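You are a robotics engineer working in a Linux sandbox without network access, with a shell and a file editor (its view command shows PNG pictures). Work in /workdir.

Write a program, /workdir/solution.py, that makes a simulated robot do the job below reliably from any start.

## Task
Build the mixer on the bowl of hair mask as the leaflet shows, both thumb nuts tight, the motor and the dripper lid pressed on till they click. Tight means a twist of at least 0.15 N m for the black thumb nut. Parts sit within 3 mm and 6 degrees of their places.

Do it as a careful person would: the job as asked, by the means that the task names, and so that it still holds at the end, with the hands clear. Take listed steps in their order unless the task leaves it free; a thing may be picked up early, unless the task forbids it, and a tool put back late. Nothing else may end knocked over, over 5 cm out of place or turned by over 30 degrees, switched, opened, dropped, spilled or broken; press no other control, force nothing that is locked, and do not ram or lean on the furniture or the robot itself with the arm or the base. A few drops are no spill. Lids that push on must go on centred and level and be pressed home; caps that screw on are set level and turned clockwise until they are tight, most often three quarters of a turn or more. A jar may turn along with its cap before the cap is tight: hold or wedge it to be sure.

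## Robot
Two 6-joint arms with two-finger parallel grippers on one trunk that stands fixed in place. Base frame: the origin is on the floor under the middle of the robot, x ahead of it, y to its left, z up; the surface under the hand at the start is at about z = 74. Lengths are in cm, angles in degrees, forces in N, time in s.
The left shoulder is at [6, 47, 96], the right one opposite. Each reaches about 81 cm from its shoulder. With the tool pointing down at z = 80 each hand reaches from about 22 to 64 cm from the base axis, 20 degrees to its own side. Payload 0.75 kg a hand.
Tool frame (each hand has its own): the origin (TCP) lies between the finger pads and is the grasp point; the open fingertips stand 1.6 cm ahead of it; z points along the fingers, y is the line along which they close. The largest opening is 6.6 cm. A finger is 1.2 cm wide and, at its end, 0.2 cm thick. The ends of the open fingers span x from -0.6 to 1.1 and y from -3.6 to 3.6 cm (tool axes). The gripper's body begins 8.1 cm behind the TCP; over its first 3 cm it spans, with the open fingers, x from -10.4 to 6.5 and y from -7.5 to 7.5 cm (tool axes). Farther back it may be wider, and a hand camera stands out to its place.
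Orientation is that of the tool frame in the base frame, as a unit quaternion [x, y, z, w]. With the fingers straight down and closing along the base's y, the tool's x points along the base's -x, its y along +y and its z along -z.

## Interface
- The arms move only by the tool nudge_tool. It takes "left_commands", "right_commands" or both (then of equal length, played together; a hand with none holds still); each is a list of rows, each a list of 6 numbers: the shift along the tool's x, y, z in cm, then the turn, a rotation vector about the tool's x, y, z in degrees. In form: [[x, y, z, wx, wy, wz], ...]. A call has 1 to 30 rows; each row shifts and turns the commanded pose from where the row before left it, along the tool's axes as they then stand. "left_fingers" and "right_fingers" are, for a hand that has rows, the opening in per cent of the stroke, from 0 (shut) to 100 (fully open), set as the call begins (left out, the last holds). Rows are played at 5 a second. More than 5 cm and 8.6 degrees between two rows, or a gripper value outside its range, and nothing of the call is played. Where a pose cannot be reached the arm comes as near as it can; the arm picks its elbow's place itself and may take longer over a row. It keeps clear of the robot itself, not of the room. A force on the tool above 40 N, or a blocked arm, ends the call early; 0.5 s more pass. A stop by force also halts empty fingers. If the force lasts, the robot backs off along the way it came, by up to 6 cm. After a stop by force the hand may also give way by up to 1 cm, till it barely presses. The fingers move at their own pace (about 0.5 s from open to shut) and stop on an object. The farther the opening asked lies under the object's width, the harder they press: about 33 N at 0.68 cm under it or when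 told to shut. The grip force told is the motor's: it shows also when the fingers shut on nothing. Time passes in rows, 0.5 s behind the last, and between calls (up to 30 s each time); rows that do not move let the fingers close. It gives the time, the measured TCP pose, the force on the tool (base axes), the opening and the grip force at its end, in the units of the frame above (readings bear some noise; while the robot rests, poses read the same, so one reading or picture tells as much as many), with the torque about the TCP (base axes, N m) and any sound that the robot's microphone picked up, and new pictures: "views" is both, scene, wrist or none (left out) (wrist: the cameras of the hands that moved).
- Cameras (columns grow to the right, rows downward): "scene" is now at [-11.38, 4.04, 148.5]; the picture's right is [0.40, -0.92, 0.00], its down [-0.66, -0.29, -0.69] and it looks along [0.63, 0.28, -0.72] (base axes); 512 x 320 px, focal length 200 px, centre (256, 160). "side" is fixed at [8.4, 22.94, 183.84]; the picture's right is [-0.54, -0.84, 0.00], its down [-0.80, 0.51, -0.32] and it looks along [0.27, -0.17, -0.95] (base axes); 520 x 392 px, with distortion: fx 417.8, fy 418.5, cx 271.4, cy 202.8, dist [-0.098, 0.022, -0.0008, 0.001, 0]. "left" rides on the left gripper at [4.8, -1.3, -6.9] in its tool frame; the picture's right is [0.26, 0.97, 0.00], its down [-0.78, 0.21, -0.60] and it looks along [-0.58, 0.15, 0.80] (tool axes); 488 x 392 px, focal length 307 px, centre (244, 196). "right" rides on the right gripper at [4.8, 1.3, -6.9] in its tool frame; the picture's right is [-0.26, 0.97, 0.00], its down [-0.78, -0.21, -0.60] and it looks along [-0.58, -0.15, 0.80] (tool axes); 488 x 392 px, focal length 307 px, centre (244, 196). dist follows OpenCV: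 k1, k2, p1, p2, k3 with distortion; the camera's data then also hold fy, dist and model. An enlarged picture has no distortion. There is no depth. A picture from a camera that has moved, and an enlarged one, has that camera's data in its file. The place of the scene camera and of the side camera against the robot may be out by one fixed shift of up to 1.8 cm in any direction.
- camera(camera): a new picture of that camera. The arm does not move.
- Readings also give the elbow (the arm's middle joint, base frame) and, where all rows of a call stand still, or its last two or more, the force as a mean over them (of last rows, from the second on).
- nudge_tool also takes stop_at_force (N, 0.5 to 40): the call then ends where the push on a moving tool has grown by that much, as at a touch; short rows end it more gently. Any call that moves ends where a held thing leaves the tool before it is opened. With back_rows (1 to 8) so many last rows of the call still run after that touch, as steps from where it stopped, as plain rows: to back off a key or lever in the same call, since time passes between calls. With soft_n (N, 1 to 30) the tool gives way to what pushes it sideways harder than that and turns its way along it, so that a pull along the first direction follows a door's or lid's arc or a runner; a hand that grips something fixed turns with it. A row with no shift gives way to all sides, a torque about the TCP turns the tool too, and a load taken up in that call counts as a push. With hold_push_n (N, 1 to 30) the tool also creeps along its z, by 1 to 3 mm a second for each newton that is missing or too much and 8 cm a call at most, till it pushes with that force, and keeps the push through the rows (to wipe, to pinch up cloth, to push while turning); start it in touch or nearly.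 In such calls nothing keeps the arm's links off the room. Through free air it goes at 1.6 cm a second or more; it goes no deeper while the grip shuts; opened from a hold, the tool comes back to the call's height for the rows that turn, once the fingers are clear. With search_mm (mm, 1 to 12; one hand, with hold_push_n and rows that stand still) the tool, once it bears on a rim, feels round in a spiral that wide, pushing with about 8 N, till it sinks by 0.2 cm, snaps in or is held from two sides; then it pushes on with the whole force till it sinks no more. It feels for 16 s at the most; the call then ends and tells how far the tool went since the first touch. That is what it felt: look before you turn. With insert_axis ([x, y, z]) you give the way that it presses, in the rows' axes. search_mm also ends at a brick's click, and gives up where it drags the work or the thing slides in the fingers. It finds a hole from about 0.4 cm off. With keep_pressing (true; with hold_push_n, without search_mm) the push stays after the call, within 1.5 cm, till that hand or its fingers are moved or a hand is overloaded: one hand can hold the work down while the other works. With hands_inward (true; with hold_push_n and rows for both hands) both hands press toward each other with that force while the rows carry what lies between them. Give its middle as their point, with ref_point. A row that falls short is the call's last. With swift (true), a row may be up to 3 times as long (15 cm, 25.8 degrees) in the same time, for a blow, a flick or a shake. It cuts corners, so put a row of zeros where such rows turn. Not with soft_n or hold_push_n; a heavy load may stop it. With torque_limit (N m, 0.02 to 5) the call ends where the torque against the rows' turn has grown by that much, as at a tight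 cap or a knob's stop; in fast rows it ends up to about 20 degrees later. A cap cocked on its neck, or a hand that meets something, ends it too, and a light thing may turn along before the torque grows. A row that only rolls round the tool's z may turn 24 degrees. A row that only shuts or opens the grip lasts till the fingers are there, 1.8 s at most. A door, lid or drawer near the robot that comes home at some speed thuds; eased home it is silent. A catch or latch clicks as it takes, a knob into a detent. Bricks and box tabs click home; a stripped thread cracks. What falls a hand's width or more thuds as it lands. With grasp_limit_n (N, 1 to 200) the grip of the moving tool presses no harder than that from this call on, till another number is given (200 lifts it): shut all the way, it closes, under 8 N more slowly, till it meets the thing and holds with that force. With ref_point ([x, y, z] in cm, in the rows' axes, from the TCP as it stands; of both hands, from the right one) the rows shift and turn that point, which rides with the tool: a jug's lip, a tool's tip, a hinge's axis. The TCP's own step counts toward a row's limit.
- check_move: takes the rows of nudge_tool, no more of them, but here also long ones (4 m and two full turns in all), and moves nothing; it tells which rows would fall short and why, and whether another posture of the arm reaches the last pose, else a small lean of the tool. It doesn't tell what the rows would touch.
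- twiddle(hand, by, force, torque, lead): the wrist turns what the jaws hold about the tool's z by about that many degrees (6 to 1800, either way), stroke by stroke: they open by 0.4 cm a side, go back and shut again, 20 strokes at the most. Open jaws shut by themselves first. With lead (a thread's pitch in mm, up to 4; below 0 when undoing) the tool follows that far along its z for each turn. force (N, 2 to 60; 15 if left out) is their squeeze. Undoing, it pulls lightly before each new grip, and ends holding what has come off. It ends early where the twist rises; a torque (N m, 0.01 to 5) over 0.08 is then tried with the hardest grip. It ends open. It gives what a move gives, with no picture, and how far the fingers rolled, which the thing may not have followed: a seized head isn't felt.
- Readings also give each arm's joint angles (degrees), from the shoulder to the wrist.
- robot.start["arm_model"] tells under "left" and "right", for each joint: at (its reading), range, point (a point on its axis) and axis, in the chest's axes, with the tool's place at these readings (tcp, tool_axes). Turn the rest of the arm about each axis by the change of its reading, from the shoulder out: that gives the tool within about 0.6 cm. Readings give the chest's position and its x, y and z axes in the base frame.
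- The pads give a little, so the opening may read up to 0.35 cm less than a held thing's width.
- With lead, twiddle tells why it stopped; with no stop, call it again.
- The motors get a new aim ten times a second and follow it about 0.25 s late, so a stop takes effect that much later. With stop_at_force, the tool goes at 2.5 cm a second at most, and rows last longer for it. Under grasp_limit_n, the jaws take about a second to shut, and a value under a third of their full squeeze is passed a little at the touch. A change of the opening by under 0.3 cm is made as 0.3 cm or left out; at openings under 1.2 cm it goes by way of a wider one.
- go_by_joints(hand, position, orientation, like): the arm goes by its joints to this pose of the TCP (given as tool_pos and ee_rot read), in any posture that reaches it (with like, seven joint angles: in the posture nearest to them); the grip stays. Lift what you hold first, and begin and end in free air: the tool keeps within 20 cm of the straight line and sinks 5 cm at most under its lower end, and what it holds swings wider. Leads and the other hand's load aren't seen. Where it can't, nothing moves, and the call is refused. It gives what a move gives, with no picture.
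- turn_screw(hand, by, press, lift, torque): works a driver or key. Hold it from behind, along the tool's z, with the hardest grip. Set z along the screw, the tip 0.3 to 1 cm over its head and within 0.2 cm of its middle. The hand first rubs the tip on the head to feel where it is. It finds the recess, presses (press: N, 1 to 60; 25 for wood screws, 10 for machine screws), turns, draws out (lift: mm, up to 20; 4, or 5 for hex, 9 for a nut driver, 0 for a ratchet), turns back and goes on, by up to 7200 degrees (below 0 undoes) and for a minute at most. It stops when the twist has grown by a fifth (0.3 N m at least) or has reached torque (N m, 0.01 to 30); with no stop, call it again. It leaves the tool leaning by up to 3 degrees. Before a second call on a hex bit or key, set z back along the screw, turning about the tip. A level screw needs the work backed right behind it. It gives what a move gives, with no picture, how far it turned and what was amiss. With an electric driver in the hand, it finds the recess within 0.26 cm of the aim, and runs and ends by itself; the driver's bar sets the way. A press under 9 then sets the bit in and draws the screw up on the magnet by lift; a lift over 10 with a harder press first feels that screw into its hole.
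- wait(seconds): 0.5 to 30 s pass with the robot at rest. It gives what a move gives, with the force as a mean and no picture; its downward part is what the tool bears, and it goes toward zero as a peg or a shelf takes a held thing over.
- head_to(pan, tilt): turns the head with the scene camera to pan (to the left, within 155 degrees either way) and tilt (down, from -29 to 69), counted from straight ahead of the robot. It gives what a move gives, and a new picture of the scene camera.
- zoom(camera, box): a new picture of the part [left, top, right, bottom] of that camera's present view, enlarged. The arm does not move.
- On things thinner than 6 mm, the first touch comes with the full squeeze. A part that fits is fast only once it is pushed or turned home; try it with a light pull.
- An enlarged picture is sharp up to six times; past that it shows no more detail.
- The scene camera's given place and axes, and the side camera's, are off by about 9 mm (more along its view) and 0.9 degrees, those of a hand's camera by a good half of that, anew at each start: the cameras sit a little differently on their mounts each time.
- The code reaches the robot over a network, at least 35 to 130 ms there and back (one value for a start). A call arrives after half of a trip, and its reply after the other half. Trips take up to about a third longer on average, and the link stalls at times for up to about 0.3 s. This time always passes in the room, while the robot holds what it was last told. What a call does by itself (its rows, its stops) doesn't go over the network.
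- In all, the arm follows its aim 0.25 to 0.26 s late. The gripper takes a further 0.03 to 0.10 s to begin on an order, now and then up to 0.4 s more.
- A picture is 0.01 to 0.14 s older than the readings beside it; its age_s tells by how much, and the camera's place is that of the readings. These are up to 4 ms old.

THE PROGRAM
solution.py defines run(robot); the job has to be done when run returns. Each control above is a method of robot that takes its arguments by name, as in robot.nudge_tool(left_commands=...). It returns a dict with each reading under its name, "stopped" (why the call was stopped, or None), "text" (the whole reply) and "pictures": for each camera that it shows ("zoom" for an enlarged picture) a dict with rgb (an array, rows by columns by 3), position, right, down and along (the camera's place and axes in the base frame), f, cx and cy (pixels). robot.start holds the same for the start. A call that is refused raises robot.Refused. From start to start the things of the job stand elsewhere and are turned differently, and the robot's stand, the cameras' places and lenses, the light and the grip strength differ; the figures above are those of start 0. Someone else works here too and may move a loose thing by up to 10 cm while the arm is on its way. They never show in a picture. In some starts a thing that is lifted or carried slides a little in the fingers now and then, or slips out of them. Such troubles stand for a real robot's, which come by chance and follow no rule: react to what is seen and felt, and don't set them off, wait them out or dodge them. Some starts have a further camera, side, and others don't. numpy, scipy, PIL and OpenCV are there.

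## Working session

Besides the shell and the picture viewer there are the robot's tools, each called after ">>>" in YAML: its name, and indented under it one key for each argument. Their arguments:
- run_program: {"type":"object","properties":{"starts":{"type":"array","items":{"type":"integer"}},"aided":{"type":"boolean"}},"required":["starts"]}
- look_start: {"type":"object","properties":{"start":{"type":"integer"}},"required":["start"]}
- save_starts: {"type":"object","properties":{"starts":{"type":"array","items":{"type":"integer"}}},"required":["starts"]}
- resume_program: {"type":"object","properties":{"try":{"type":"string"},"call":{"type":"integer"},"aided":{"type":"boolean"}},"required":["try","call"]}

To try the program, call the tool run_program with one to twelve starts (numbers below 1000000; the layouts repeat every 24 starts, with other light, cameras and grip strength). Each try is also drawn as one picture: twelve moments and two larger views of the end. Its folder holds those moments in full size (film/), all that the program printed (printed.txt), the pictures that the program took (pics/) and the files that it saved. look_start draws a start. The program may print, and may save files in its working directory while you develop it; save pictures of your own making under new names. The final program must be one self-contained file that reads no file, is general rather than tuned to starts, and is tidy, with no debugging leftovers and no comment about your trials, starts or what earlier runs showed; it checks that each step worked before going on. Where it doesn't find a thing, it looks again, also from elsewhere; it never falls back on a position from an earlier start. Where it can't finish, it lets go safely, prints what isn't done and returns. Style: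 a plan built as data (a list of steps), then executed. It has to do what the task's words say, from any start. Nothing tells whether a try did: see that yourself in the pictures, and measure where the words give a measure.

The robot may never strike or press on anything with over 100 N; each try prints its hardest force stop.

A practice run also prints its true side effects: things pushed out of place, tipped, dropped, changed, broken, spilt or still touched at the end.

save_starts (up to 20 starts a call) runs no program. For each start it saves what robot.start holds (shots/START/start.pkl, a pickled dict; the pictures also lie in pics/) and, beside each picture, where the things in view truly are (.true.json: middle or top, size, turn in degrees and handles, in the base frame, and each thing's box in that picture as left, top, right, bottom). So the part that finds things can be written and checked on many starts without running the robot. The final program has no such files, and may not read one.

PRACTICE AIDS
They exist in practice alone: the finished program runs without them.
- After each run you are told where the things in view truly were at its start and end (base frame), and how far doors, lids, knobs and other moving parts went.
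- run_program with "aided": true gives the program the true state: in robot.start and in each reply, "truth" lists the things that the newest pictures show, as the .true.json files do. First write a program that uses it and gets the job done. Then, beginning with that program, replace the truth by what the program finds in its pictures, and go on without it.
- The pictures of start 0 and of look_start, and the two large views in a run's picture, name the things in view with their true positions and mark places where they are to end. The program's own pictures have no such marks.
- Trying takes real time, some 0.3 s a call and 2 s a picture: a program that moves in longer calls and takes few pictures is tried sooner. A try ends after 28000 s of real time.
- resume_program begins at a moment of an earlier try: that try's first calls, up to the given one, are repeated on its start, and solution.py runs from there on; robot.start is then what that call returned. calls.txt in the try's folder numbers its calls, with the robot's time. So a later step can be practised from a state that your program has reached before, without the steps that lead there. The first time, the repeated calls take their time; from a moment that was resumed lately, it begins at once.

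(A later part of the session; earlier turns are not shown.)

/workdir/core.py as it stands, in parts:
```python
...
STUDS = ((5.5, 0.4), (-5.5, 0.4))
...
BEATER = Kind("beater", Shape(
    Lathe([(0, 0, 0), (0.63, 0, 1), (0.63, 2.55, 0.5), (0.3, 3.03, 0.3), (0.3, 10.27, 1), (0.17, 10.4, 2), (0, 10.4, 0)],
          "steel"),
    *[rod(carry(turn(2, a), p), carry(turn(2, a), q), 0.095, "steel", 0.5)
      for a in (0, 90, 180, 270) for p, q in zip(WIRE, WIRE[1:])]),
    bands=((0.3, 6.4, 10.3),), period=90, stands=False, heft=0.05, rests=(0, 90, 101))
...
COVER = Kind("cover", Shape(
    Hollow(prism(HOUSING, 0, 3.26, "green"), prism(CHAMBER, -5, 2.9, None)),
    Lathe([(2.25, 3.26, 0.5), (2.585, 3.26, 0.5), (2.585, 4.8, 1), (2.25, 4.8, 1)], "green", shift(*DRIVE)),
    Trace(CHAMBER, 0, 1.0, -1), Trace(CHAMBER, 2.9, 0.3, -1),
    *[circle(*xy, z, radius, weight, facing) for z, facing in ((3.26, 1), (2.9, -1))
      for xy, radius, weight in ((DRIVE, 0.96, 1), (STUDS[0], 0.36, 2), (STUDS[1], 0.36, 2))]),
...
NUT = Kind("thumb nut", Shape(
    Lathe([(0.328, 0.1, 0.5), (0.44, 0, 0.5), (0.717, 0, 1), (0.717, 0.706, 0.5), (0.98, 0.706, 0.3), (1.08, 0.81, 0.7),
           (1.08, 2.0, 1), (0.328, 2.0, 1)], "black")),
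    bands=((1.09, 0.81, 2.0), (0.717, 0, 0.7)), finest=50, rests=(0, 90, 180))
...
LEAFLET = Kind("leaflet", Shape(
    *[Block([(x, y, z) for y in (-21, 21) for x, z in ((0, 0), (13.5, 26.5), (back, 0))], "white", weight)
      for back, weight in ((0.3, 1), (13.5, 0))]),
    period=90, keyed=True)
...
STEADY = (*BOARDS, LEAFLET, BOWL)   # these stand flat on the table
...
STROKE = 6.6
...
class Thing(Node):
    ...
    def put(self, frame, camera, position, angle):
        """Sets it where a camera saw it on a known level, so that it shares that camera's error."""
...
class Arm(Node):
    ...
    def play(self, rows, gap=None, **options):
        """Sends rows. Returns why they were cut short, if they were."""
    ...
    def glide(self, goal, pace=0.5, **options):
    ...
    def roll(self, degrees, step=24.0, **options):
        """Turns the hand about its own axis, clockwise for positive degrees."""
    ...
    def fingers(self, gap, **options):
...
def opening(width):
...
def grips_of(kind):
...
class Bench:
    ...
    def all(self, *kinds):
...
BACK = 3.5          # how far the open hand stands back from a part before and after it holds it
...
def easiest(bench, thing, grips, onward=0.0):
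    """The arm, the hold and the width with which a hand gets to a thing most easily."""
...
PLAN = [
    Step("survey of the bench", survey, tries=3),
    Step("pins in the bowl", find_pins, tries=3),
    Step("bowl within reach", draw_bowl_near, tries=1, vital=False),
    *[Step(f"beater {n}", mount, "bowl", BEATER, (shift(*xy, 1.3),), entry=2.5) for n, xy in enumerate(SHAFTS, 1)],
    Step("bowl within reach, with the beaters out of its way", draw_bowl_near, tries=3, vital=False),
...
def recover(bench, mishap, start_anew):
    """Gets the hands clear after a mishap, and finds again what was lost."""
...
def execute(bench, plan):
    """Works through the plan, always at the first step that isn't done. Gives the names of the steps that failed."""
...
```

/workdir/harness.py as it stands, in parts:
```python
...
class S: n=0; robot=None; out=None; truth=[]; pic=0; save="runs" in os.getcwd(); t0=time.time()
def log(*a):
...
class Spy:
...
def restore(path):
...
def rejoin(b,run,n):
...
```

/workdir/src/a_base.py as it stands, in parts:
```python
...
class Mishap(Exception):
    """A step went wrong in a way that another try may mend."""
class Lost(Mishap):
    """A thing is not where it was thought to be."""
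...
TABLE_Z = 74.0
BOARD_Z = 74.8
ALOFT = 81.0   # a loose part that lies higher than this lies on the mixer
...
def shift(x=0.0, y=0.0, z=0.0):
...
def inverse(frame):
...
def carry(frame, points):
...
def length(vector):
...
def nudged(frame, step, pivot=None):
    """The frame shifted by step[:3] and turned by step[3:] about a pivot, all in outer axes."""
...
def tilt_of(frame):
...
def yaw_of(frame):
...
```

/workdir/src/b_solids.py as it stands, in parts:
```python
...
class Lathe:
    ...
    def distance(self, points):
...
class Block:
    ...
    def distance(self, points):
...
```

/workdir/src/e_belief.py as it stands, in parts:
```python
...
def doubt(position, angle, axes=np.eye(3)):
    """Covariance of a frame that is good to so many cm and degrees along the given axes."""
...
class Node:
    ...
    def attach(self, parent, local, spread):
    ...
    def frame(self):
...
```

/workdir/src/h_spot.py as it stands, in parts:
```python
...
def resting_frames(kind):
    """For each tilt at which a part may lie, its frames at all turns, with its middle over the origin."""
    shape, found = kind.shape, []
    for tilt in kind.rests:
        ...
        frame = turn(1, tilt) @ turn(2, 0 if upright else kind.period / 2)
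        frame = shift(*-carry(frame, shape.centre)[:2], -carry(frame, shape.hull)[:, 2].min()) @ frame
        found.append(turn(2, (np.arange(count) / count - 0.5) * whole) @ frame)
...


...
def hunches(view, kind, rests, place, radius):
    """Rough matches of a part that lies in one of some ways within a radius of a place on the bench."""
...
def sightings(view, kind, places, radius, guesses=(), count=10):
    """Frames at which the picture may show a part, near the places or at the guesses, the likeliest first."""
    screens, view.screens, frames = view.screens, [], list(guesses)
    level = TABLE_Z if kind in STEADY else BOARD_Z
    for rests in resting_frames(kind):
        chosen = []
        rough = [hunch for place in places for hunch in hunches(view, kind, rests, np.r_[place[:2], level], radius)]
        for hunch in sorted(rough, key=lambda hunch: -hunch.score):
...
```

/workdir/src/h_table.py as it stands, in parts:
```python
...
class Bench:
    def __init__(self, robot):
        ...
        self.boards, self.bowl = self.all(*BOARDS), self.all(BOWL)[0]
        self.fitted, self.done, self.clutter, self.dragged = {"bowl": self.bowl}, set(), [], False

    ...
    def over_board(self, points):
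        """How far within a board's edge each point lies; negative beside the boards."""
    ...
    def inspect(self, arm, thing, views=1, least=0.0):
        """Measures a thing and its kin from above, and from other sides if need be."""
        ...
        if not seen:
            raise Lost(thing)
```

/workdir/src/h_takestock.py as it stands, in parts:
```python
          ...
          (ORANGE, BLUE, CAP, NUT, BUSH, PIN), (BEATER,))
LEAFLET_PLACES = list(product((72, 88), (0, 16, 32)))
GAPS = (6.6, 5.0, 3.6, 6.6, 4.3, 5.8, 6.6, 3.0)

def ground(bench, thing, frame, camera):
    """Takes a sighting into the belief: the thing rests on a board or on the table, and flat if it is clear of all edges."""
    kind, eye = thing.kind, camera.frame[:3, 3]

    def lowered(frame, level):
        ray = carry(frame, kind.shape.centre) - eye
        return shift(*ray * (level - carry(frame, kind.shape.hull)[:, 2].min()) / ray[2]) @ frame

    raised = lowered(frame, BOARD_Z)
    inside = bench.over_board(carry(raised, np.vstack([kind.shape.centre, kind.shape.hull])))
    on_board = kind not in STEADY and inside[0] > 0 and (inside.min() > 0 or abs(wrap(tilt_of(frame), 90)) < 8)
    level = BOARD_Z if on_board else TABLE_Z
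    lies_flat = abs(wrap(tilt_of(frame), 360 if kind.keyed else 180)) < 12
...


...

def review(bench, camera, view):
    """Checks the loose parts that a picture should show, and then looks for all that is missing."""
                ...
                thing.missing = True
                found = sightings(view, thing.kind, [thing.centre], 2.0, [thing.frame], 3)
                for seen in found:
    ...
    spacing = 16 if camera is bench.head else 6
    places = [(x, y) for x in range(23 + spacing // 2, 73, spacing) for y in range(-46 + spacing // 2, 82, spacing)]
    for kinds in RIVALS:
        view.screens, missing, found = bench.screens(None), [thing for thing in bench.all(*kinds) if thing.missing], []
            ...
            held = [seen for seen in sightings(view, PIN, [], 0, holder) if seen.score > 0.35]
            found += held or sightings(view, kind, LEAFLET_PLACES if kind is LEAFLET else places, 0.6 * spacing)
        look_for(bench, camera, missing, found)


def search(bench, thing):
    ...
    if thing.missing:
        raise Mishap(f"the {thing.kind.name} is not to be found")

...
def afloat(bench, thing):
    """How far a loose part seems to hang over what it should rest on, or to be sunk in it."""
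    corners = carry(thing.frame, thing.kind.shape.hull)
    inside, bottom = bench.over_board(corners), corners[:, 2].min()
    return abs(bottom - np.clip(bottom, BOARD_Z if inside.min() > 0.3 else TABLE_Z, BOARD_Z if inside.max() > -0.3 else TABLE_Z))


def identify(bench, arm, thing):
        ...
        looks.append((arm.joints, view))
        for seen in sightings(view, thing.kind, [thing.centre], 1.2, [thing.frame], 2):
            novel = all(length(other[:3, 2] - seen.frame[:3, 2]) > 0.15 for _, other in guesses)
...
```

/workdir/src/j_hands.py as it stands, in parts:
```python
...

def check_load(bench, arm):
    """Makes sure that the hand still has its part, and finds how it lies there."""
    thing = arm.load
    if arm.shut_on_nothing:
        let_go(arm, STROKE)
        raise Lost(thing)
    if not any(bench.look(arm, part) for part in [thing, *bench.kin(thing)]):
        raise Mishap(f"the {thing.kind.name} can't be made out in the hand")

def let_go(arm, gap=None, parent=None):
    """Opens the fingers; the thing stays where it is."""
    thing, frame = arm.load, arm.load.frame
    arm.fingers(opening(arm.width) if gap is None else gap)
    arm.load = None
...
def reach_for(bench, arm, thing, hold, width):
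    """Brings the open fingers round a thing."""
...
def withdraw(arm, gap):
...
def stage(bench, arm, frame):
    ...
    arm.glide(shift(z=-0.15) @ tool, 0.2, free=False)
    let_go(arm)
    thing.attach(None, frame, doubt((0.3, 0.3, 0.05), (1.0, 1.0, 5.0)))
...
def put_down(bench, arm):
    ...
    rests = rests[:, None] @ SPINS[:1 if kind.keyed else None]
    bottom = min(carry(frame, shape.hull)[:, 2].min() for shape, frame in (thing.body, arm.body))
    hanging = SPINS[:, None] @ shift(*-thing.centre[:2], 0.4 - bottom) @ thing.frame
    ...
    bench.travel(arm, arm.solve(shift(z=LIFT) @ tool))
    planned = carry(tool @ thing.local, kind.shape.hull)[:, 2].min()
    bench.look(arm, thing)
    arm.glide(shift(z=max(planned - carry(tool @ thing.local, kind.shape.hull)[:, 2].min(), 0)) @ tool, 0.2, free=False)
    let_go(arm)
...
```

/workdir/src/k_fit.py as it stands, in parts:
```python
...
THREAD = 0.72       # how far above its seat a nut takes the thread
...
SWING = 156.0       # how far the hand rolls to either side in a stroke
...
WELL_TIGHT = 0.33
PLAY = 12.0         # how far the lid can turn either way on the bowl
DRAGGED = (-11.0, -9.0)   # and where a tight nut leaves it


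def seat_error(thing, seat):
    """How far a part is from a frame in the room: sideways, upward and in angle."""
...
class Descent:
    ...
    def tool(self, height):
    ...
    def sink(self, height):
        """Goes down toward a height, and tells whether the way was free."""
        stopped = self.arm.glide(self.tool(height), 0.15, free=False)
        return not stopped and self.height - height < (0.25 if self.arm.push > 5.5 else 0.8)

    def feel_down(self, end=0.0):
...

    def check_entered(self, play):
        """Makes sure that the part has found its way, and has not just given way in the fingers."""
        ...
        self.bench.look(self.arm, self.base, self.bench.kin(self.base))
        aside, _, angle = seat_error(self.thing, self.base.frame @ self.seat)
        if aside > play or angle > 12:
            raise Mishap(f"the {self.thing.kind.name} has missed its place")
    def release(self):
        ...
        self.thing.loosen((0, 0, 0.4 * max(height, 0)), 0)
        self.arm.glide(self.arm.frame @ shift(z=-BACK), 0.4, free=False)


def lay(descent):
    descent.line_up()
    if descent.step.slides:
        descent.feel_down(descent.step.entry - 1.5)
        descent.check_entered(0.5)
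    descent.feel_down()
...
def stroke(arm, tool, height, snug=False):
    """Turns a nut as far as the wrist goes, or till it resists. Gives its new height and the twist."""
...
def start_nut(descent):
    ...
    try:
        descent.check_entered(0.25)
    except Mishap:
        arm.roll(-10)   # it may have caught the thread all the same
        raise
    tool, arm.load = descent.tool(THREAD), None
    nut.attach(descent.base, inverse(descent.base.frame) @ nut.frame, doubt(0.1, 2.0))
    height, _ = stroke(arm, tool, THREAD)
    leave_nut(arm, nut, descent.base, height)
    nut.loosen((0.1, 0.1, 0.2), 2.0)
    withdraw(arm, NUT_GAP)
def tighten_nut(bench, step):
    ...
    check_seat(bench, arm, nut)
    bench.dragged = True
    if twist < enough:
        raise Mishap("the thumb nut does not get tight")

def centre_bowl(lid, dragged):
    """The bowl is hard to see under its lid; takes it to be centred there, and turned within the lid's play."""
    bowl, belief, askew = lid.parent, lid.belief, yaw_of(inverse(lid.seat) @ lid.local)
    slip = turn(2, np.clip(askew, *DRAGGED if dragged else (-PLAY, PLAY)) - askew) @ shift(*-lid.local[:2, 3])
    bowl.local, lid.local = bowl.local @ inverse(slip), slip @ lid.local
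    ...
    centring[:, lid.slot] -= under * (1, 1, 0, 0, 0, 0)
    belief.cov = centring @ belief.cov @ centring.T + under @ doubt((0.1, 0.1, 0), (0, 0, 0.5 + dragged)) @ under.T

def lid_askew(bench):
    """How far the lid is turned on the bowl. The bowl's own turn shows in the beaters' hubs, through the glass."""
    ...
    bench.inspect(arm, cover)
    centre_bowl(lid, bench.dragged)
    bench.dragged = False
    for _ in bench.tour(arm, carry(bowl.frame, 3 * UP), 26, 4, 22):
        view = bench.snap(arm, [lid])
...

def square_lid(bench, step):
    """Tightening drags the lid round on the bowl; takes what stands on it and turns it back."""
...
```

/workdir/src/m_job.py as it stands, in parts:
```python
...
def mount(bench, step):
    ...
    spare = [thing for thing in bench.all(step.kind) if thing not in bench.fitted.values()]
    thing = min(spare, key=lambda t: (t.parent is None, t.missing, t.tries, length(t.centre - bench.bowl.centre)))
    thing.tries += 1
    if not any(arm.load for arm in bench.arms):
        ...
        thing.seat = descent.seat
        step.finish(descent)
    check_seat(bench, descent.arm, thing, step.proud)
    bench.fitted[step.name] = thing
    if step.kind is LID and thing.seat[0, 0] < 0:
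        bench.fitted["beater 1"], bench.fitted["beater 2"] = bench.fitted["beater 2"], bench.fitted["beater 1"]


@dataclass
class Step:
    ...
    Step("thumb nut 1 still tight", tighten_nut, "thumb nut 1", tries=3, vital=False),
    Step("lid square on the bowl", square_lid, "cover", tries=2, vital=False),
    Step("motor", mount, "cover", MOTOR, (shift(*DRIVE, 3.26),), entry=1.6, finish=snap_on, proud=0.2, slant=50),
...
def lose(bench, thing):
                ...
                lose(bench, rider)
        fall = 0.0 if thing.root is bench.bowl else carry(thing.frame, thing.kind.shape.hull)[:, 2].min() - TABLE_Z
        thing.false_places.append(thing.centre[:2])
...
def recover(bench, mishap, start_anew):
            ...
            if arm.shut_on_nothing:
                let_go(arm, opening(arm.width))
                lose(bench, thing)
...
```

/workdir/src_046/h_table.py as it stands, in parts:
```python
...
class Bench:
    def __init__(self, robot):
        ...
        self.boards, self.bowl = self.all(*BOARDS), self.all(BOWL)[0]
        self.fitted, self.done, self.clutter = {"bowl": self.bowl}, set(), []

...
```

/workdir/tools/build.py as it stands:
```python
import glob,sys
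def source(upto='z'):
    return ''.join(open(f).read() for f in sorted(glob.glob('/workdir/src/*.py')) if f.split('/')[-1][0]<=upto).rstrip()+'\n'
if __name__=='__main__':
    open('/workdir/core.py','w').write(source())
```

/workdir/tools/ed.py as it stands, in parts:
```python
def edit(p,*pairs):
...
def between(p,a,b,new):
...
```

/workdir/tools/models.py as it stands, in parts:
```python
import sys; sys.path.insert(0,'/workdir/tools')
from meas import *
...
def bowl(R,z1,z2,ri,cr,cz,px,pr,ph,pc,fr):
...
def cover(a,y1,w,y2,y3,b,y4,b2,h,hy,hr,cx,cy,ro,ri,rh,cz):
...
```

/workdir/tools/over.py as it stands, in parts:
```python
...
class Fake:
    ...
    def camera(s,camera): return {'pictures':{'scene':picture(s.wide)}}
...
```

```bash
cd /workdir; cat > /tmp/e1.py <<'E'
import sys; sys.path.insert(0,'/workdir/tools')
from ed import *
edit('src/h_spot.py',
 ("-carry(frame, shape.hull)[:, 2].min()) @ frame","-shape.bottom(frame)) @ frame"),
 ('''    level = TABLE_Z if kind in STEADY else BOARD_Z
''',''),
 ("hunches(view, kind, rests, np.r_[place[:2], level], radius)]","hunches(view, kind, rests, np.array(place), radius)]"))
edit('src/h_takestock.py',
 ("LEAFLET_PLACES = list(product((72, 88), (0, 16, 32)))\n",
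  "LEAFLET_PLACES = list(product((72, 88), (0, 16, 32), (TABLE_Z,)))\nDECKS = {\"lid\": shift(), \"cover\": shift(0, 1.7, 3.26)}   # the middles of the mixer's tops\n"),
 ('''    kind, eye = thing.kind, camera.frame[:3, 3]

    def lowered(frame, level):
        ray = carry(frame, kind.shape.centre) - eye
        return shift(*ray * (level - carry(frame, kind.shape.hull)[:, 2].min()) / ray[2]) @ frame

''','''    kind, eye = thing.kind, camera.frame[:3, 3]
    if kind.shape.bottom(frame) > ALOFT:
        thing.put(frame, camera, (0.6, 0.6, 0.8), (9, 9, 30))
        return

    def lowered(frame, level):
        ray = carry(frame, kind.shape.centre) - eye
        return shift(*ray * (level - kind.shape.bottom(frame)) / ray[2]) @ frame

'''),
 ('''def review(bench, camera, view):''','''def on_mixer(bench, view, kind):
    """Sightings of a part that has dropped on to the mixer."""
    for name, middle in DECKS.items():
        if name in bench.fitted and kind not in (*STEADY, BEATER):
            deck = bench.fitted[name]
            places = carry(deck.frame @ middle, list(product((-5, 0, 5), (-5, 0, 5), (0,))))
            for seen in sightings(view, kind, places, 3.2, count=6):
                under = np.r_[carry(seen.frame, kind.shape.centre)[:2], places[:, 2].mean()]
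                if deck.kind.shape.distance(carry(inverse(deck.frame), [under])) < 0.5:
                    yield seen


def review(bench, camera, view):'''),
 ("sightings(view, thing.kind, [thing.centre], 2.0, [thing.frame], 3)","sightings(view, thing.kind, [thing.foot], 2.0, [thing.frame], 3)"),
 ("sightings(view, thing.kind, [thing.centre], 1.2, [thing.frame], 2)","sightings(view, thing.kind, [thing.foot], 1.2, [thing.frame], 2)"),
 ("    places = [(x, y) for x in range(23 + spacing // 2, 73, spacing) for y in range(-46 + spacing // 2, 82, spacing)]\n",
  "    grid = list(product(range(23 + spacing // 2, 73, spacing), range(-46 + spacing // 2, 82, spacing)))\n"),
 ('''            found += held or sightings(view, kind, LEAFLET_PLACES if kind is LEAFLET else places, 0.6 * spacing)
''','''            places = LEAFLET_PLACES if kind is LEAFLET else [(*xy, TABLE_Z if kind in STEADY else BOARD_Z) for xy in grid]
            found += held or [*sightings(view, kind, places, 0.6 * spacing), *on_mixer(bench, view, kind)]
'''),
 ('''        raise Mishap(f"the {thing.kind.name} is not to be found")''','''        raise Lost(thing)'''),
 ('''    corners = carry(thing.frame, thing.kind.shape.hull)
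    inside, bottom = bench.over_board(corners), corners[:, 2].min()
    return abs(bottom - np.clip(bottom, BOARD_Z if inside.min() > 0.3 else TABLE_Z, BOARD_Z if inside.max() > -0.3 else TABLE_Z))
''','''    inside = bench.over_board(carry(thing.frame, thing.kind.shape.hull))
    levels = BOARD_Z if inside.min() > 0.3 else TABLE_Z, BOARD_Z if inside.max() > -0.3 else TABLE_Z
    return abs(thing.bottom - np.clip(thing.bottom, *levels)) * (thing.bottom < ALOFT)
'''))
edit('src/j_hands.py',
 ('''def check_load(bench, arm):
    """Makes sure that the hand still has its part, and finds how it lies there."""
    thing = arm.load
    if arm.shut_on_nothing:
        let_go(arm, STROKE)
        raise Lost(thing)
    if not''','''def check_grip(arm):
    thing = arm.load
    if arm.shut_on_nothing:
        let_go(arm)
        raise Lost(thing)


def check_load(bench, arm):
    """Makes sure that the hand still has its part, and finds how it lies there."""
    check_grip(arm)
    thing = arm.load
    if not'''),
 ('''def let_go(arm, gap=None, parent=None):''','''def let_go(arm, parent=None):'''),
 ('''arm.fingers(opening(arm.width) if gap is None else gap)''','''arm.fingers(opening(arm.width))'''),
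 ("bottom = min(carry(frame, shape.hull)[:, 2].min() for shape, frame in (thing.body, arm.body))","bottom = min(shape.bottom(frame) for shape, frame in (thing.body, arm.body))"),
 ("planned = carry(tool @ thing.local, kind.shape.hull)[:, 2].min()","planned = kind.shape.bottom(tool @ thing.local)"),
 ("max(planned - carry(tool @ thing.local, kind.shape.hull)[:, 2].min(), 0)","max(planned - kind.shape.bottom(tool @ thing.local), 0)"))
edit('src/m_job.py',
 ("let_go(arm, opening(arm.width))","let_go(arm)"),
 ("fall = 0.0 if thing.root is bench.bowl else carry(thing.frame, thing.kind.shape.hull)[:, 2].min() - TABLE_Z","fall = 0.0 if thing.root is bench.bowl else max(thing.bottom - TABLE_Z, 0)"),
 ('''    thing = min(spare, key=lambda t: (t.parent is None, t.missing, t.tries, length(t.centre - bench.bowl.centre)))
''','''    thing = min(spare, key=lambda t: (t.parent is None, t.bottom < ALOFT, t.missing, t.tries,
                                      length(t.centre - bench.bowl.centre)))
'''),
 ('''        step.finish(descent)
''','''        try:
            step.finish(descent)
        except Lost:
            if descent.arm.load or descent.height > step.entry + 1:
                raise
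            descent.slipped_on()
'''),
 ('''    Step("lid square on the bowl",''','''    Step("lid turned back", turn_lid_back, "cover", tries=2, vital=False),
    Step("lid square on the bowl",'''))
edit('src/k_fit.py',
 ('''PLAY = 12.0         # how far the lid can turn either way on the bowl
DRAGGED = (-11.0, -9.0)   # and where a tight nut leaves it
''','''PLAY = 10.0         # how far the lid turns either way before the beaters take the bowl along
'''),
 ('''        stopped = self.arm.glide(self.tool(height), 0.15, free=False)
''','''        stopped = self.arm.glide(self.tool(height), 0.15, free=False)
        check_grip(self.arm)
'''),
 ('''    def check_entered(self, play):''','''    def check_entered(self, play, height=np.inf):'''),
 ('''        aside, _, angle = seat_error(self.thing, self.base.frame @ self.seat)
        if aside > play or angle > 12:''','''        aside, above, angle = seat_error(self.thing, self.base.frame @ self.seat)
        if aside > play or above > height or angle > 12:'''),
 ('''        self.arm.glide(self.arm.frame @ shift(z=-BACK), 0.4, free=False)

''','''        self.arm.glide(self.arm.frame @ shift(z=-BACK), 0.4, free=False)

    def slipped_on(self):
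        """The part has left the fingers right over its seat, so that is where to look for it first."""
        self.thing.attach(self.base, self.seat @ shift(z=self.step.proud), doubt((0.1, 0.1, 0.3), 2.0))
        self.arm.glide(self.arm.frame @ shift(z=-BACK), 0.4, free=False)

'''),
 ('''        descent.check_entered(0.25)
    except Mishap:
        arm.roll(-10)   # it may have caught the thread all the same
        raise
    tool, arm.load = descent.tool(THREAD), None
    nut.attach(descent.base, inverse(descent.base.frame) @ nut.frame, doubt(0.1, 2.0))
    height, _ = stroke(arm, tool, THREAD)
''','''        descent.check_entered(0.25)
        height, _ = stroke(arm, descent.tool(THREAD), THREAD)
        descent.check_entered(0.3, THREAD + 0.02 + 0.02 * nut.tries)
    except Mishap:
        if arm.load:
            arm.roll(-SWING - 10 - arm.rolled)   # it may have caught the thread all the same
        raise
    arm.load = None
'''),
 ('''    bench.dragged = True
''',''),
 ('''def centre_bowl(lid, dragged):
    """The bowl is hard to see under its lid; takes it to be centred there, and turned within the lid's play."""''',
  '''def centre_bowl(lid, least, most):
    """The bowl is hard to see under its lid; takes it to be centred there, with the lid's turn on it within bounds."""'''),
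 ("np.clip(askew, *DRAGGED if dragged else (-PLAY, PLAY))","np.clip(askew, least, most)"),
 ("(0, 0, 0.5 + dragged)","(0, 0, 0.7)"),
 ('''    centre_bowl(lid, bench.dragged)
    bench.dragged = False
''','''    centre_bowl(lid, -PLAY, PLAY)
'''))
between('src/k_fit.py','def square_lid(',None,'''def turn_lid(bench, handle, *angles):
    """Takes what stands on the lid and turns the lid about its middle, to one angle after the other."""
    lid = bench.fitted["lid"]
    arm, hold, width = easiest(bench, handle, grips_of(handle.kind))
    reach_for(bench, arm, handle, hold, width)
    arm.fingers(0)
    for goal in [nudged(arm.frame, np.r_[0, 0, 0, 0, 0, angle], lid.frame[:3, 3]) for angle in angles]:
        arm.glide(goal, 0.1, free=False)
        arm.glide(goal)
    withdraw(arm, opening(width))
    lid.attach(bench.bowl, lid.seat, doubt((0.15, 0.15, 0.05), (0.3, 0.3, 3.0)))


def turn_lid_back(bench, step):
    """Tightening drags the lid round on the bowl. Turns it on to the end of its play, and from there back to the middle."""
    handle, onward = bench.fitted[step.base], -8.0
    bench.inspect(bench.left, handle)
    centre_bowl(bench.fitted["lid"], -PLAY - onward, -PLAY - onward)
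    turn_lid(bench, handle, onward, onward + PLAY)


def square_lid(bench, step):
    handle = bench.fitted[step.base]
    for attempt in range(4):
        askew = lid_askew(bench)
        if abs(askew) < (2.5 if handle.kind is COVER and attempt < 2 else 4):
            return
        if attempt < 3:
            turn_lid(bench, handle, -askew)
    raise Mishap("the lid stays askew")

''')
edit('src/h_table.py',('''self.fitted, self.done, self.clutter, self.dragged = {"bowl": self.bowl}, set(), [], False''','''self.fitted, self.done, self.clutter = {"bowl": self.bowl}, set(), []'''))
E
python3 /tmp/e1.py && grep -n "let_go(" src/*.py | cut -c1-120; grep -n "def opening" -A4 src/*.py; python3 tools/build.py; python3 tools/lint.py; grep -n "def carry" -A5 src/a_base.py
```

```text
src/j_hands.py:39:        let_go(arm)
src/j_hands.py:51:def let_go(arm, parent=None):
src/j_hands.py:106:    let_go(arm)
src/j_hands.py:135:    let_go(arm)
src/k_fit.py:111:        let_go(self.arm, parent=self.base)
src/m_job.py:244:                let_go(arm)
src/g_grips.py:51:def opening(width):
src/g_grips.py-52-    return round(min(width + 2 * LEEWAY, STROKE), 1)
src/g_grips.py-53-
src/g_grips.py-54-
src/g_grips.py-55-def between_pads(points, margin=0.0):
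unused run
local unused survey step
local unused find_pins step
local unused draw_bowl_near step
undefined set()
lines 2987 {120: 72, 130: 1, 140: 0, 145: 0, 150: 0}
73:def carry(frame, points):
74-    return np.asarray(points, float) @ frame[:3, :3].T + frame[:3, 3]
75-
76-
77-def unit(vectors):
78-    return vectors / np.maximum(np.linalg.norm(vectors, axis=-1, keepdims=True), 1e-12)
```

```bash
cd /workdir; grep -h "CHECKPOINT\|MISHAP" runs/058_start136/log.txt | cut -c1-120 | sed -n 10,22p; awk '$1>=474 && $1<=492' runs/058_start136/log.txt | grep -v "^ *[0-9]*   m \|spot" | cut -c1-150 | head -20
```

```text
 283 CHECKPOINT orange gear 1 call 283 real 1552 cpu 281 robot 622.8
 320 CHECKPOINT orange gear 2 call 320 real 1683 cpu 296 robot 698.8
 365 CHECKPOINT blue gear call 365 real 1822 cpu 313 robot 778.7
 408 CHECKPOINT cover call 408 real 2024 cpu 366 robot 890.6
 477 MISHAP thumb nut 1: the thumb nut is not where it was thought to be
 501 MISHAP thumb nut 1: the thumb nut lies otherwise than it seemed
 710 MISHAP thumb nut 1: the thumb nut has missed its place
 764 MISHAP thumb nut 1: the thumb nut has missed its place
 800 CHECKPOINT thumb nut 1 call 800 real 3056 cpu 526 robot 1567.3
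 878 CHECKPOINT thumb nut 1 tight call 878 real 3683 cpu 536 robot 1720.6
 901 MISHAP thumb nut 2: the fingers did not get the thumb nut
 906 MISHAP thumb nut 2: the thumb nut is not where it was thought to be
 954 MISHAP thumb nut 2: the thumb nut is not where it was thought to be
 475  travel left [  34.   38.   53.   10.  104. -142.] short -0.5
 477 MISHAP thumb nut 1: the thumb nut is not where it was thought to be
 477  travel left [-20. -15. 100.   0.  85. -90.] short -0.5
 491 FOLLOW BOWL False [43.8  21.49 78.45] 60
 491 STEP thumb nut 1
 491  travel left [ 28.  18.  79.   1.  86. -87.] short -0.5
```

```bash
cd /workdir; cat > solution.py <<'E'
import sys; sys.path.insert(0,'/workdir')
from harness import *
def run(robot):
    robot=Spy(robot); b=restore('/workdir/runs/058_start136/ck/cover.pkl'); rejoin(b,0,491)
    nut=min(b.all(NUT),key=lambda t:length(t.centre-b.bowl.centre)); nut.tries=1
    nut.seat=shift(*STUDS[0],3.26); nut.attach(b.fitted['lid'],nut.seat@shift(z=0.7),doubt(0.1,2.0))
    recover(b,Lost(nut),False)
    n=[s.name for s in PLAN].index('motor')
    log('undone',execute(b,PLAN[:n]))
E
```

```text
(no output)
```

>>> resume_program:
  try: "058_start136"
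  call: 491
  aided: true

```text
start 136: the program ran to its end; ended at 1767 s after 387 calls; force stops 0; side effects: none; picture: runs/059_start136/film.png
truly, at the start (base frame, cm): mixer bowl middle [43.5, 21.4, 78.4], turned -120.0 degrees; wire beater middle [42.5, 66.6, 80.0], turned 162.0 degrees; grey bush middle [31.5, 66.3, 75.5], turned -167.0 degrees; orange gear middle [46.3, 4.2, 75.6], turned -105.0 degrees; wire beater middle [32.6, 47.6, 80.0], turned -29.0 degrees; grey bush middle [31.7, 55.2, 75.5], turned -151.0 degrees; orange gear middle [36.9, -17.7, 75.6], turned 18.0 degrees; bowl lid middle [49.4, 47.1, 77.5], turned 146.0 degrees; blue gear middle [30.4, -19.5, 76.1], turned -70.0 degrees; gear cover middle [38.5, -6.0, 77.2], turned -8.0 degrees; oil dripper middle [59.9, 7.9, 77.1], turned -101.0 degrees; red drip pin middle [55.5, -12.5, 78.7], turned -90.0 degrees; black thumb nut middle [64.5, -7.1, 75.0], turned 137.0 degrees; black thumb nut middle [50.3, -12.5, 75.8], turned -136.0 degrees; cordless motor middle [49.2, -18.0, 77.0], turned 171.0 degrees; dripper lid middle [53.7, -2.1, 75.5], turned -135.0 degrees
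truly, at the end (base frame, cm): mixer bowl middle [43.6, 21.6, 78.4], turned -119.0 degrees; wire beater middle [42.4, 19.8, 80.5], turned 97.0 degrees; grey bush middle [44.9, 23.4, 83.5], turned 88.0 degrees; orange gear middle [42.3, 19.8, 85.0], turned -158.0 degrees; wire beater middle [44.8, 23.5, 80.5], turned -85.0 degrees; grey bush middle [42.3, 19.8, 83.5], turned 88.0 degrees; orange gear middle [45.0, 23.4, 85.0], turned -86.0 degrees; bowl lid middle [43.6, 21.6, 84.7], turned -128.0 degrees; blue gear middle [45.8, 18.3, 85.5], turned -130.0 degrees; gear cover middle [44.9, 20.5, 85.8], turned -128.0 degrees; oil dripper middle [59.9, 7.9, 77.1], turned -101.0 degrees; red drip pin middle [55.7, -12.4, 78.7], turned -93.0 degrees; black thumb nut middle [47.3, 25.7, 87.6], turned -85.0 degrees; black thumb nut middle [40.6, 17.0, 87.6], turned 43.0 degrees; cordless motor middle [49.5, -16.5, 77.0], turned 88.0 degrees; dripper lid middle [53.8, -2.0, 75.5], turned -135.0 degrees
```

```bash
cd /workdir; grep -h "CHECKPOINT\|MISHAP\|ASKEW\|SEARCH\|IDENT\|PICK\|FIT\|PASS\|STAGE\|spot thumb\|FETCH\|SEAT" runs/059_start136/log.txt | cut -c1-170
```

```text
 504   spot thumb nut [65.19 -7.08 75.  ] tilt 180 true [0.69 0.02 0.  ] 180 [0.59 0.52 0.58]
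 504   spot thumb nut [42.18 17.25 87.8 ] tilt 85 true [ 0.08 -0.15  0.1 ] 90 [0.29 0.21 0.19]
 509   spot thumb nut MISSING [0.23 0.2  0.17]
 512 IDENT thumb nut [42.57 17.42 87.66] tilt 89 true [ 0.47  0.02 -0.04] 90
 512 PICK right thumb nut pitch -150 w 2.18 at [42.57 17.42 87.66]
 523 PASS right [0, 0, 0, 0, 0, 0, 0, 0]
 543 FIT left thumb nut 1 pitch 1
 560 SEAT thumb nut [0.05 0.55 0.72]
 560 CHECKPOINT thumb nut 1 call 560 real 1234 cpu 48 robot 1158.0
 642 SEAT thumb nut [0.01 0.03 0.78]
 642 CHECKPOINT thumb nut 1 tight call 642 real 1733 cpu 59 robot 1317.0
 648   spot thumb nut [64.88 -7.19 75.  ] tilt 0 true [ 0.38 -0.09  0.  ] 180 [0.62 0.58 0.58]
 651 IDENT thumb nut [65.   -7.19 75.01] tilt 179 true [ 0.5  -0.09  0.01] 180
 651 FETCH NEARER thumb nut
 656 IDENT drip pin [ 55.94 -12.58  78.56] tilt 0 true [ 0.44 -0.08 -0.14] 0
 656 PICK right drip pin pitch -45 w 1.5 at [ 55.94 -12.58  78.56]
 667 FIT right hook pitch -45
 683 FIT right drip pin put away pitch -41
 711   spot thumb nut [ 62.4  -21.85  75.13] tilt 12 true [ 0.1  -0.05  0.13] 180 [0.61 0.6  0.47]
 714 IDENT thumb nut [ 62.56 -21.85  75.04] tilt 179 true [ 0.26 -0.05  0.04] 180
 714 PICK right thumb nut pitch -165 w 2.18 at [ 62.56 -21.85  75.04]
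 722 PASS right [0, 0, 0, 0, 0, 0, 0, -30]
 743 FIT left thumb nut 2 pitch 0
 765 SEAT thumb nut [0.05 0.61 1.1 ]
 765 CHECKPOINT thumb nut 2 call 765 real 2013 cpu 101 robot 1533.8
 836 SEAT thumb nut [0.   0.06 0.74]
 836 CHECKPOINT thumb nut 2 tight call 836 real 2457 cpu 112 robot 1677.8
 856 SEAT thumb nut [0.01 0.05 0.93]
 856 CHECKPOINT thumb nut 1 still tight call 856 real 2558 cpu 123 robot 1723.4
 870 CHECKPOINT lid turned back call 870 real 2637 cpu 125 robot 1755.3
 878 ASKEW -0.5 bowl 52.9 lid -127.6 [('mixer bowl', -119.0), ('bowl lid', -128.0)]
 878 CHECKPOINT lid square on the bowl call 878 real 2650 cpu 129 robot 1766.7
```

```bash
cd /workdir; awk '$1>=836' runs/059_start136/log.txt | grep -v "settle\|travel" | cut -c1-165 | grep -v "thumb nut score\|gear score" | head -60; grep "roll.*lid\|tighten at" runs/059_start136/log.txt | sed "s/('b nut.*//" | cut -c1-110 | awk 'NR%2' | head -40
```

```text
 836 SEAT thumb nut [0.   0.06 0.74]
 836 CHECKPOINT thumb nut 2 tight call 836 real 2457 cpu 112 robot 1677.8
 836 STEP thumb nut 1 still tight
 840   m l cover score 0.44 seen 189 step [ 0.06  0.07 -0.06  0.03  0.42  0.17] chi 4 true [ 0.44 -0.03 -0.09] tilt 0.3/0
 840   m l lid score 0.35 seen 112 step [ 0.02 -0.01  0.08 -0.09 -0.49  0.12] chi 7 true [0.51 0.04 0.03] tilt 0.3/0
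 840   m l cover score 0.44 seen 189 step [ 0.06  0.07 -0.06  0.05  0.48  0.19] chi 1 true [ 0.44 -0.   -0.12] tilt 0.5/0
 840   m l lid score 0.36 seen 112 step [ 0.02 -0.04  0.12 -0.05 -0.71  0.17] chi 5 true [0.52 0.05 0.03] tilt 0.4/0
 840   m l cover score 0.44 seen 189 step [ 0.06  0.07 -0.06  0.05  0.49  0.19] chi 0 true [ 0.44  0.   -0.14] tilt 0.5/0
 840   m l lid score 0.36 seen 104 step [-0.02 -0.05  0.06  0.28 -0.78 -0.24] chi 4 true [ 0.48  0.03 -0.  ] tilt 0.2/0
 840   m l cover score 0.44 seen 189 step [ 0.06  0.07 -0.06  0.05  0.49  0.19] chi 0 true [ 0.45  0.01 -0.15] tilt 0.5/0
 840   m FAIL l lid score 0.36 seen 104 step [ 0.01 -0.06  0.11  0.16 -0.81 -0.08] chi 4 true [ 0.5   0.06 -0.04] tilt 0.6/0
 843   fingers left 0 -> 2.07 32.8
 844   press 7 F [3.5, -3.2, 16.3] at [-0.03 -0.    0.08  0.1   0.07  0.17]
 845    tighten at -155 T 0.25 F 14 ('l lid', [43.6, 21.7, 84.7], -128.0, 0)
 846    tighten at -152 T 0.31 F 12 ('l lid', [43.7, 21.6, 84.7], -129.0, 0)
 847     nuts on lid [43, 171]
 847    tighten at -149 T 0.28 F 12 ('l lid', [43.7, 21.6, 84.7], -129.0, 0)
 848    tighten at -146 T 0.25 F 11 ('l lid', [43.7, 21.6, 84.7], -129.0, 0)
 849    tighten at -143 T 0.28 F 8 ('l lid', [43.7, 21.7, 84.7], -130.0, 0)
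 850    tighten at -139 T 0.17 F 14 ('l lid', [43.7, 21.7, 84.7], -130.0, 0)
 853   fingers left 3.4 -> 3.37 0.0
 855   m l cover score 0.45 seen 200 step [ 0.07 -0.05 -0.08 -0.09  0.3  -2.53] chi 3 true [ 0.5  -0.04 -0.1 ] tilt 0.3/0
 855   m l lid score 0.34 seen 120 step [-0.01 -0.03  0.02  0.33 -0.31 -0.16] chi 4 true [ 0.5  -0.03  0.02] tilt 0.2/0
 855   m l cover score 0.45 seen 200 step [ 0.07 -0.05 -0.08 -0.1   0.35 -2.53] chi 1 true [ 0.51 -0.02 -0.13] tilt 0.4/0
 855   m l lid score 0.33 seen 122 step [-0.02 -0.04  0.03  0.41 -0.43 -0.6 ] chi 3 true [ 0.49 -0.03  0.01] tilt 0.3/0
 855   m l cover score 0.45 seen 201 step [ 0.07 -0.05 -0.08 -0.1   0.35 -2.53] chi 0 true [ 0.51 -0.01 -0.15] tilt 0.4/0
 855   m l lid score 0.33 seen 121 step [-0.04 -0.05  0.06  0.45 -0.64 -0.28] chi 4 true [ 0.48 -0.03  0.  ] tilt 0.4/0
 855   m l cover score 0.45 seen 201 step [ 0.07 -0.05 -0.08 -0.11  0.36 -2.53] chi 0 true [ 0.52 -0.   -0.16] tilt 0.5/0
 855   m FAIL l lid score 0.33 seen 122 step [-0.04 -0.06  0.07  0.49 -0.72 -0.24] chi 4 true [ 0.52  0.01 -0.04] tilt 0.4/0
 856 SEAT thumb nut [0.01 0.05 0.93]
 856 CHECKPOINT thumb nut 1 still tight call 856 real 2558 cpu 123 robot 1723.4
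 856 STEP lid turned back
 858   m l cover score 0.62 seen 257 step [ 0.03 -0.02  0.   -0.05 -0.18 -0.18] chi 1 true [ 0.52 -0.06 -0.11] tilt 0.2/0
 858   m l lid score 0.35 seen 170 step [-0.01 -0.01 -0.02  0.3  -0.09 -0.1 ] chi 3 true [ 0.51 -0.05 -0.  ] tilt 0.3/0
 860   m l cover score 0.53 seen 214 step [-0.01 -0.07 -0.01  0.16 -0.18  0.02] chi 2 true [ 0.54 -0.13 -0.11] tilt 0.3/0
 864   fingers left 0 -> 5.1 32.9
 869   fingers left 6.2 -> 6.22 0.1
 870 CHECKPOINT lid turned back call 870 real 2637 cpu 125 robot 1755.3
 870 STEP lid square on the bowl
 872   m l cover score 0.61 seen 271 step [-0.02 -0.15 -0.1  -0.3  -0.33 -0.08] chi 2 true [ 0.55 -0.06 -0.04] tilt 0.2/0
 872   m l lid score 0.41 seen 124 step [-0.02  0.   -0.06  0.07 -0.05  0.03] chi 1 true [ 0.49 -0.1   0.06] tilt 0.5/0
 874   m l cover score 0.51 seen 250 step [ 0.03 -0.13  0.   -0.01  0.27 -0.04] chi 2 true [ 0.56 -0.07 -0.07] tilt 0.1/0
 874   m l lid score 0.54 seen 142 step [-0.03  0.12  0.04 -0.    0.22  0.17] chi 3 true [ 0.51 -0.1   0.04] tilt 0.3/0
 875   m FAIL l beater score 0.21 seen 77 step [ 0.32 -0.83 -0.22  1.9  -2.04  9.84] chi 9 true [ 0.37 -0.06  0.04] tilt 0.2/2
 875   m l beater score 0.31 seen 116 step [-0.04 -0.24 -0.14  0.93  1.02 -5.73] chi 4 true [ 0.52 -0.3   0.02] tilt 1.1/3
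 877   m l cover score 0.42 seen 187 step [-0.01 -0.04  0.11 -0.28 -0.3   0.11] chi 7 true [ 0.55 -0.07 -0.03] tilt 0.2/0
 877   m l lid score 0.46 seen 158 step [ 0.02  0.03 -0.05  0.14  0.14  0.37] chi 9 true [ 0.51 -0.1   0.07] tilt 0.3/0
 878   m l beater score 0.29 seen 96 step [-0.22 -0.04 -0.11 -0.38  2.21  0.38] chi 7 true [ 0.48 -0.12  0.02] tilt 2.8/3
 878 ASKEW -0.5 bowl 52.9 lid -127.6 [('mixer bowl', -119.0), ('bowl lid', -128.0)]
 878 CHECKPOINT lid square on the bowl call 878 real 2650 cpu 129 robot 1766.7
 878 undone []
 552   roll 310 at 156 T 0.03 F 8 ('l lid', [43.4, 21.5, 84.7], -122.0, 0) 
 577   roll 312 at 156 T 0.02 F 16 ('l lid', [43.5, 21.6, 84.7], -122.0, 0) 
 595   roll 312 at 156 T 0.05 F 11 ('l lid', [43.5, 21.4, 84.7], -125.0, 0) 
 614   roll 312 at 138 T -0.17 F 0 ('l lid', [43.4, 21.6, 84.7], -125.0, 0) 
 616    tighten at 142 T 0.14 F 6 ('l lid', [43.6, 21.5, 84.7], -127.0, 0)
 618    tighten at 148 T 0.17 F 10 ('l lid', [43.6, 21.4, 84.7], -127.0, 0)
 620    tighten at 154 T 0.22 F 10 ('l lid', [43.6, 21.4, 84.7], -127.0, 0)
 622    tighten at 160 T 0.25 F 10 ('l lid', [43.7, 21.4, 84.7], -127.0, 0)
 624    tighten at 165 T 0.25 F 5 ('l lid', [43.7, 21.4, 84.7], -128.0, 0)
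 633    tighten at -153 T 0.26 F 12 ('l lid', [43.7, 21.4, 84.7], -128.0, 0)
 635    tighten at -146 T 0.19 F 11 ('l lid', [43.7, 21.4, 84.7], -128.0, 0)
 637    tighten at -140 T 0.19 F 9 ('l lid', [43.6, 21.4, 84.7], -129.0, 0)
 774   roll 312 at 155 T -0.05 F 12 ('l lid', [43.5, 21.6, 84.7], -127.0, 0) 
 791   roll 312 at 156 T 0.06 F 13 ('l lid', [43.5, 21.6, 84.7], -126.0, 0) 
 810   roll 312 at 155 T 0.04 F 14 ('l lid', [43.5, 21.8, 84.7], -124.0, 0) 
 821    tighten at 139 T 0.10 F 5 ('l lid', [43.5, 21.8, 84.7], -124.0, 0)
 823    tighten at 144 T 0.16 F 6 ('l lid', [43.5, 21.8, 84.7], -125.0, 0)
 825    tighten at 150 T 0.24 F 8 ('l lid', [43.5, 21.8, 84.7], -126.0, 0)
 827    tighten at 156 T 0.27 F 11 ('l lid', [43.5, 21.8, 84.7], -127.0, 0)
 829    tighten at 162 T 0.30 F 11 ('l lid', [43.5, 21.8, 84.7], -127.0, 0)
 845    tighten at -155 T 0.25 F 14 ('l lid', [43.6, 21.7, 84.7], -128.0, 0)
 847    tighten at -149 T 0.28 F 12 ('l lid', [43.7, 21.6, 84.7], -129.0, 0)
 849    tighten at -143 T 0.28 F 8 ('l lid', [43.7, 21.7, 84.7], -130.0, 0)
```

```bash
cd /workdir; cat > exp3.py <<'E'
from harness import *
def go(robot,path,plan):
    robot=Spy(robot); b=restore('/workdir/runs/%s/ck/thumb nut 1 still tight.pkl'%path)
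    cover,lid=b.fitted['cover'],b.fitted['lid']
    b.inspect(b.left,cover)
    arm,hold,width=easiest(b,cover,grips_of(COVER)); reach_for(b,arm,cover,hold,width)
    def show(tag):
        robot.camera(camera='scene')
        T={t['name']:t for t in S.truth}
        print(tag,'hand %.1f z %.2f'%(yaw_of(arm.frame)-y0,arm.frame[2,3]-start[2,3]),'lid',T['bowl lid']['centre'],T['bowl lid']['yaw'],'bowl',T['mixer bowl']['centre'][:2],T['mixer bowl']['yaw'],'rel',(T['bowl lid']['yaw']-T['mixer bowl']['yaw']+90)%180-90,'F',arm.reply[arm.side+'_force'],'T',arm.twist)
    start=arm.frame; y0=yaw_of(start); show('open')
    arm.fingers(0); start=arm.frame; y0=yaw_of(start); show('shut')
    print('grip at',carry(inverse(lid.frame),start[:3,3]),'tilt',tilt_of(start))
    for angle,z in plan:
        goal=nudged(start,np.r_[0,0,z,0,0,angle],lid.frame[:3,3])
        arm.glide(goal,0.1,free=False); arm.glide(goal); show('%d/%.2f'%(angle,z))
    arm.fingers(opening(width)); show('open')
E
cat > solution.py <<'E'
import sys; sys.path.insert(0,'/workdir')
import exp3
def run(robot): exp3.go(robot,'059_start136',[(-4,0),(-8,0),(-3,0),(2,0),(7,0),(12,0),(12,0.2),(2,0.2),(-8,0.2),(-12,0.2),(-7,0.2),(-2,0.2),(-2,0)])
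E
```

```text
(no output)
```

>>> resume_program:
  try: "059_start136"
  call: 856
  aided: true

```text
start 136: the program ran to its end; ended at 1797 s after 51 calls; force stops 0; side effects: none; picture: runs/060_start136/film.png
truly, at the start (base frame, cm): mixer bowl middle [43.5, 21.4, 78.4], turned -120.0 degrees; wire beater middle [42.5, 66.6, 80.0], turned 162.0 degrees; grey bush middle [31.5, 66.3, 75.5], turned -167.0 degrees; orange gear middle [46.3, 4.2, 75.6], turned -105.0 degrees; wire beater middle [32.6, 47.6, 80.0], turned -29.0 degrees; grey bush middle [31.7, 55.2, 75.5], turned -151.0 degrees; orange gear middle [36.9, -17.7, 75.6], turned 18.0 degrees; bowl lid middle [49.4, 47.1, 77.5], turned 146.0 degrees; blue gear middle [30.4, -19.5, 76.1], turned -70.0 degrees; gear cover middle [38.5, -6.0, 77.2], turned -8.0 degrees; oil dripper middle [59.9, 7.9, 77.1], turned -101.0 degrees; red drip pin middle [55.5, -12.5, 78.7], turned -90.0 degrees; black thumb nut middle [64.5, -7.1, 75.0], turned 137.0 degrees; black thumb nut middle [50.3, -12.5, 75.8], turned -136.0 degrees; cordless motor middle [49.2, -18.0, 77.0], turned 171.0 degrees; dripper lid middle [53.7, -2.1, 75.5], turned -135.0 degrees
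truly, at the end (base frame, cm): mixer bowl middle [44.1, 20.6, 78.4], turned -132.0 degrees; wire beater middle [45.8, 22.1, 80.5], turned -123.0 degrees; bowl lid middle [44.3, 20.6, 84.7], turned -141.0 degrees; blue gear middle [45.7, 17.0, 85.5], turned -143.0 degrees; gear cover middle [45.3, 19.3, 85.8], turned -142.0 degrees; oil dripper middle [59.9, 7.9, 77.1], turned -101.0 degrees; red drip pin middle [55.7, -13.3, 78.4], turned -156.0 degrees; black thumb nut middle [44.4, -20.7, 75.9], turned 9.0 degrees; black thumb nut middle [40.2, 16.8, 87.6], turned 27.0 degrees; cordless motor middle [49.9, -17.3, 77.0], turned 81.0 degrees; dripper lid middle [55.5, -5.6, 75.5], turned -142.0 degrees; parts board middle [45.9, -9.0, 77.3], turned -96.0 degrees; leaflet middle [79.8, 34.3, 87.3], turned -105.0 degrees; parts board middle [45.5, 53.6, 75.4], turned -90.0 degrees
open hand 0.0 z 0.00 lid [44.3, 20.6, 84.7] -140.0 bowl [44.2, 20.5] -130.0 rel -10.0 F [1.4, -1.7, 4.1] T -0.02
shut hand 0.0 z 0.00 lid [44.3, 20.6, 84.7] -140.0 bowl [44.2, 20.5] -130.0 rel -10.0 F [-0.7, -0.4, 5.2] T 0.02
grip at [1.03 3.89 5.26] tilt 179.79696941459764
-4/0.00 hand 69.4 z -0.03 lid [44.3, 20.6, 84.7] -142.0 bowl [44.2, 20.5] -130.0 rel -12.0 F [16.2, -11.3, -1.5] T 0.18
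-8/0.00 hand -76.2 z 0.00 lid [44.2, 20.5, 84.7] -146.0 bowl [44.2, 20.5] -130.0 rel -16.0 F [-11.6, 8.2, -0.9] T 0.18
-3/0.00 hand -31.9 z -0.00 lid [44.2, 20.4, 84.7] -142.0 bowl [44.2, 20.5] -130.0 rel -12.0 F [-6.6, 4.6, 2.2] T 0.04
2/0.00 hand 25.0 z -0.01 lid [44.2, 20.5, 84.7] -138.0 bowl [44.2, 20.5] -130.0 rel -8.0 F [-10.6, 8.0, 0.9] T -0.06
7/0.00 hand -264.6 z -0.03 lid [44.2, 20.4, 84.7] -132.0 bowl [44.2, 20.5] -130.0 rel -2.0 F [15.0, -12.6, -1.4] T -0.01
12/0.00 hand -144.5 z -0.00 lid [44.3, 20.6, 84.7] -127.0 bowl [44.2, 20.5] -130.0 rel 3.0 F [14.1, -9.5, -1.3] T -0.08
12/0.20 hand 53.9 z 0.02 lid [44.2, 20.7, 84.8] -127.0 bowl [44.2, 20.5] -130.0 rel 3.0 F [-13.3, 9.5, -2.5] T 0.0
2/0.20 hand -245.6 z 0.01 lid [44.3, 20.6, 84.8] -137.0 bowl [44.2, 20.5] -130.0 rel -7.0 F [13.2, -8.8, -6.1] T 0.08
-8/0.20 hand 50.2 z 0.01 lid [44.2, 20.5, 84.8] -146.0 bowl [44.2, 20.5] -130.0 rel -16.0 F [18.3, -13.9, -4.5] T 0.17
-12/0.20 hand 30.8 z 0.04 lid [44.1, 20.5, 84.8] -149.0 bowl [44.1, 20.5] -131.0 rel -18.0 F [2.0, -1.5, -9.9] T 0.34
-7/0.20 hand -141.5 z 0.09 lid [44.1, 20.6, 84.8] -146.0 bowl [44.1, 20.6] -132.0 rel -14.0 F [-14.0, 9.0, -4.4] T 0.05
-2/0.20 hand 64.5 z 0.17 lid [44.3, 20.6, 84.9] -141.0 bowl [44.1, 20.6] -132.0 rel -9.0 F [7.3, -6.4, -6.8] T 0.02
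-2/0.00 hand 8.8 z 0.01 lid [44.3, 20.6, 84.7] -141.0 bowl [44.1, 20.6] -132.0 rel -9.0 F [-15.1, 10.3, -2.8] T 0.03
open hand 8.9 z 0.04 lid [44.3, 20.6, 84.7] -141.0 bowl [44.1, 20.6] -132.0 rel -9.0 F [-11.0, 7.8, -1.0] T 0.05
```

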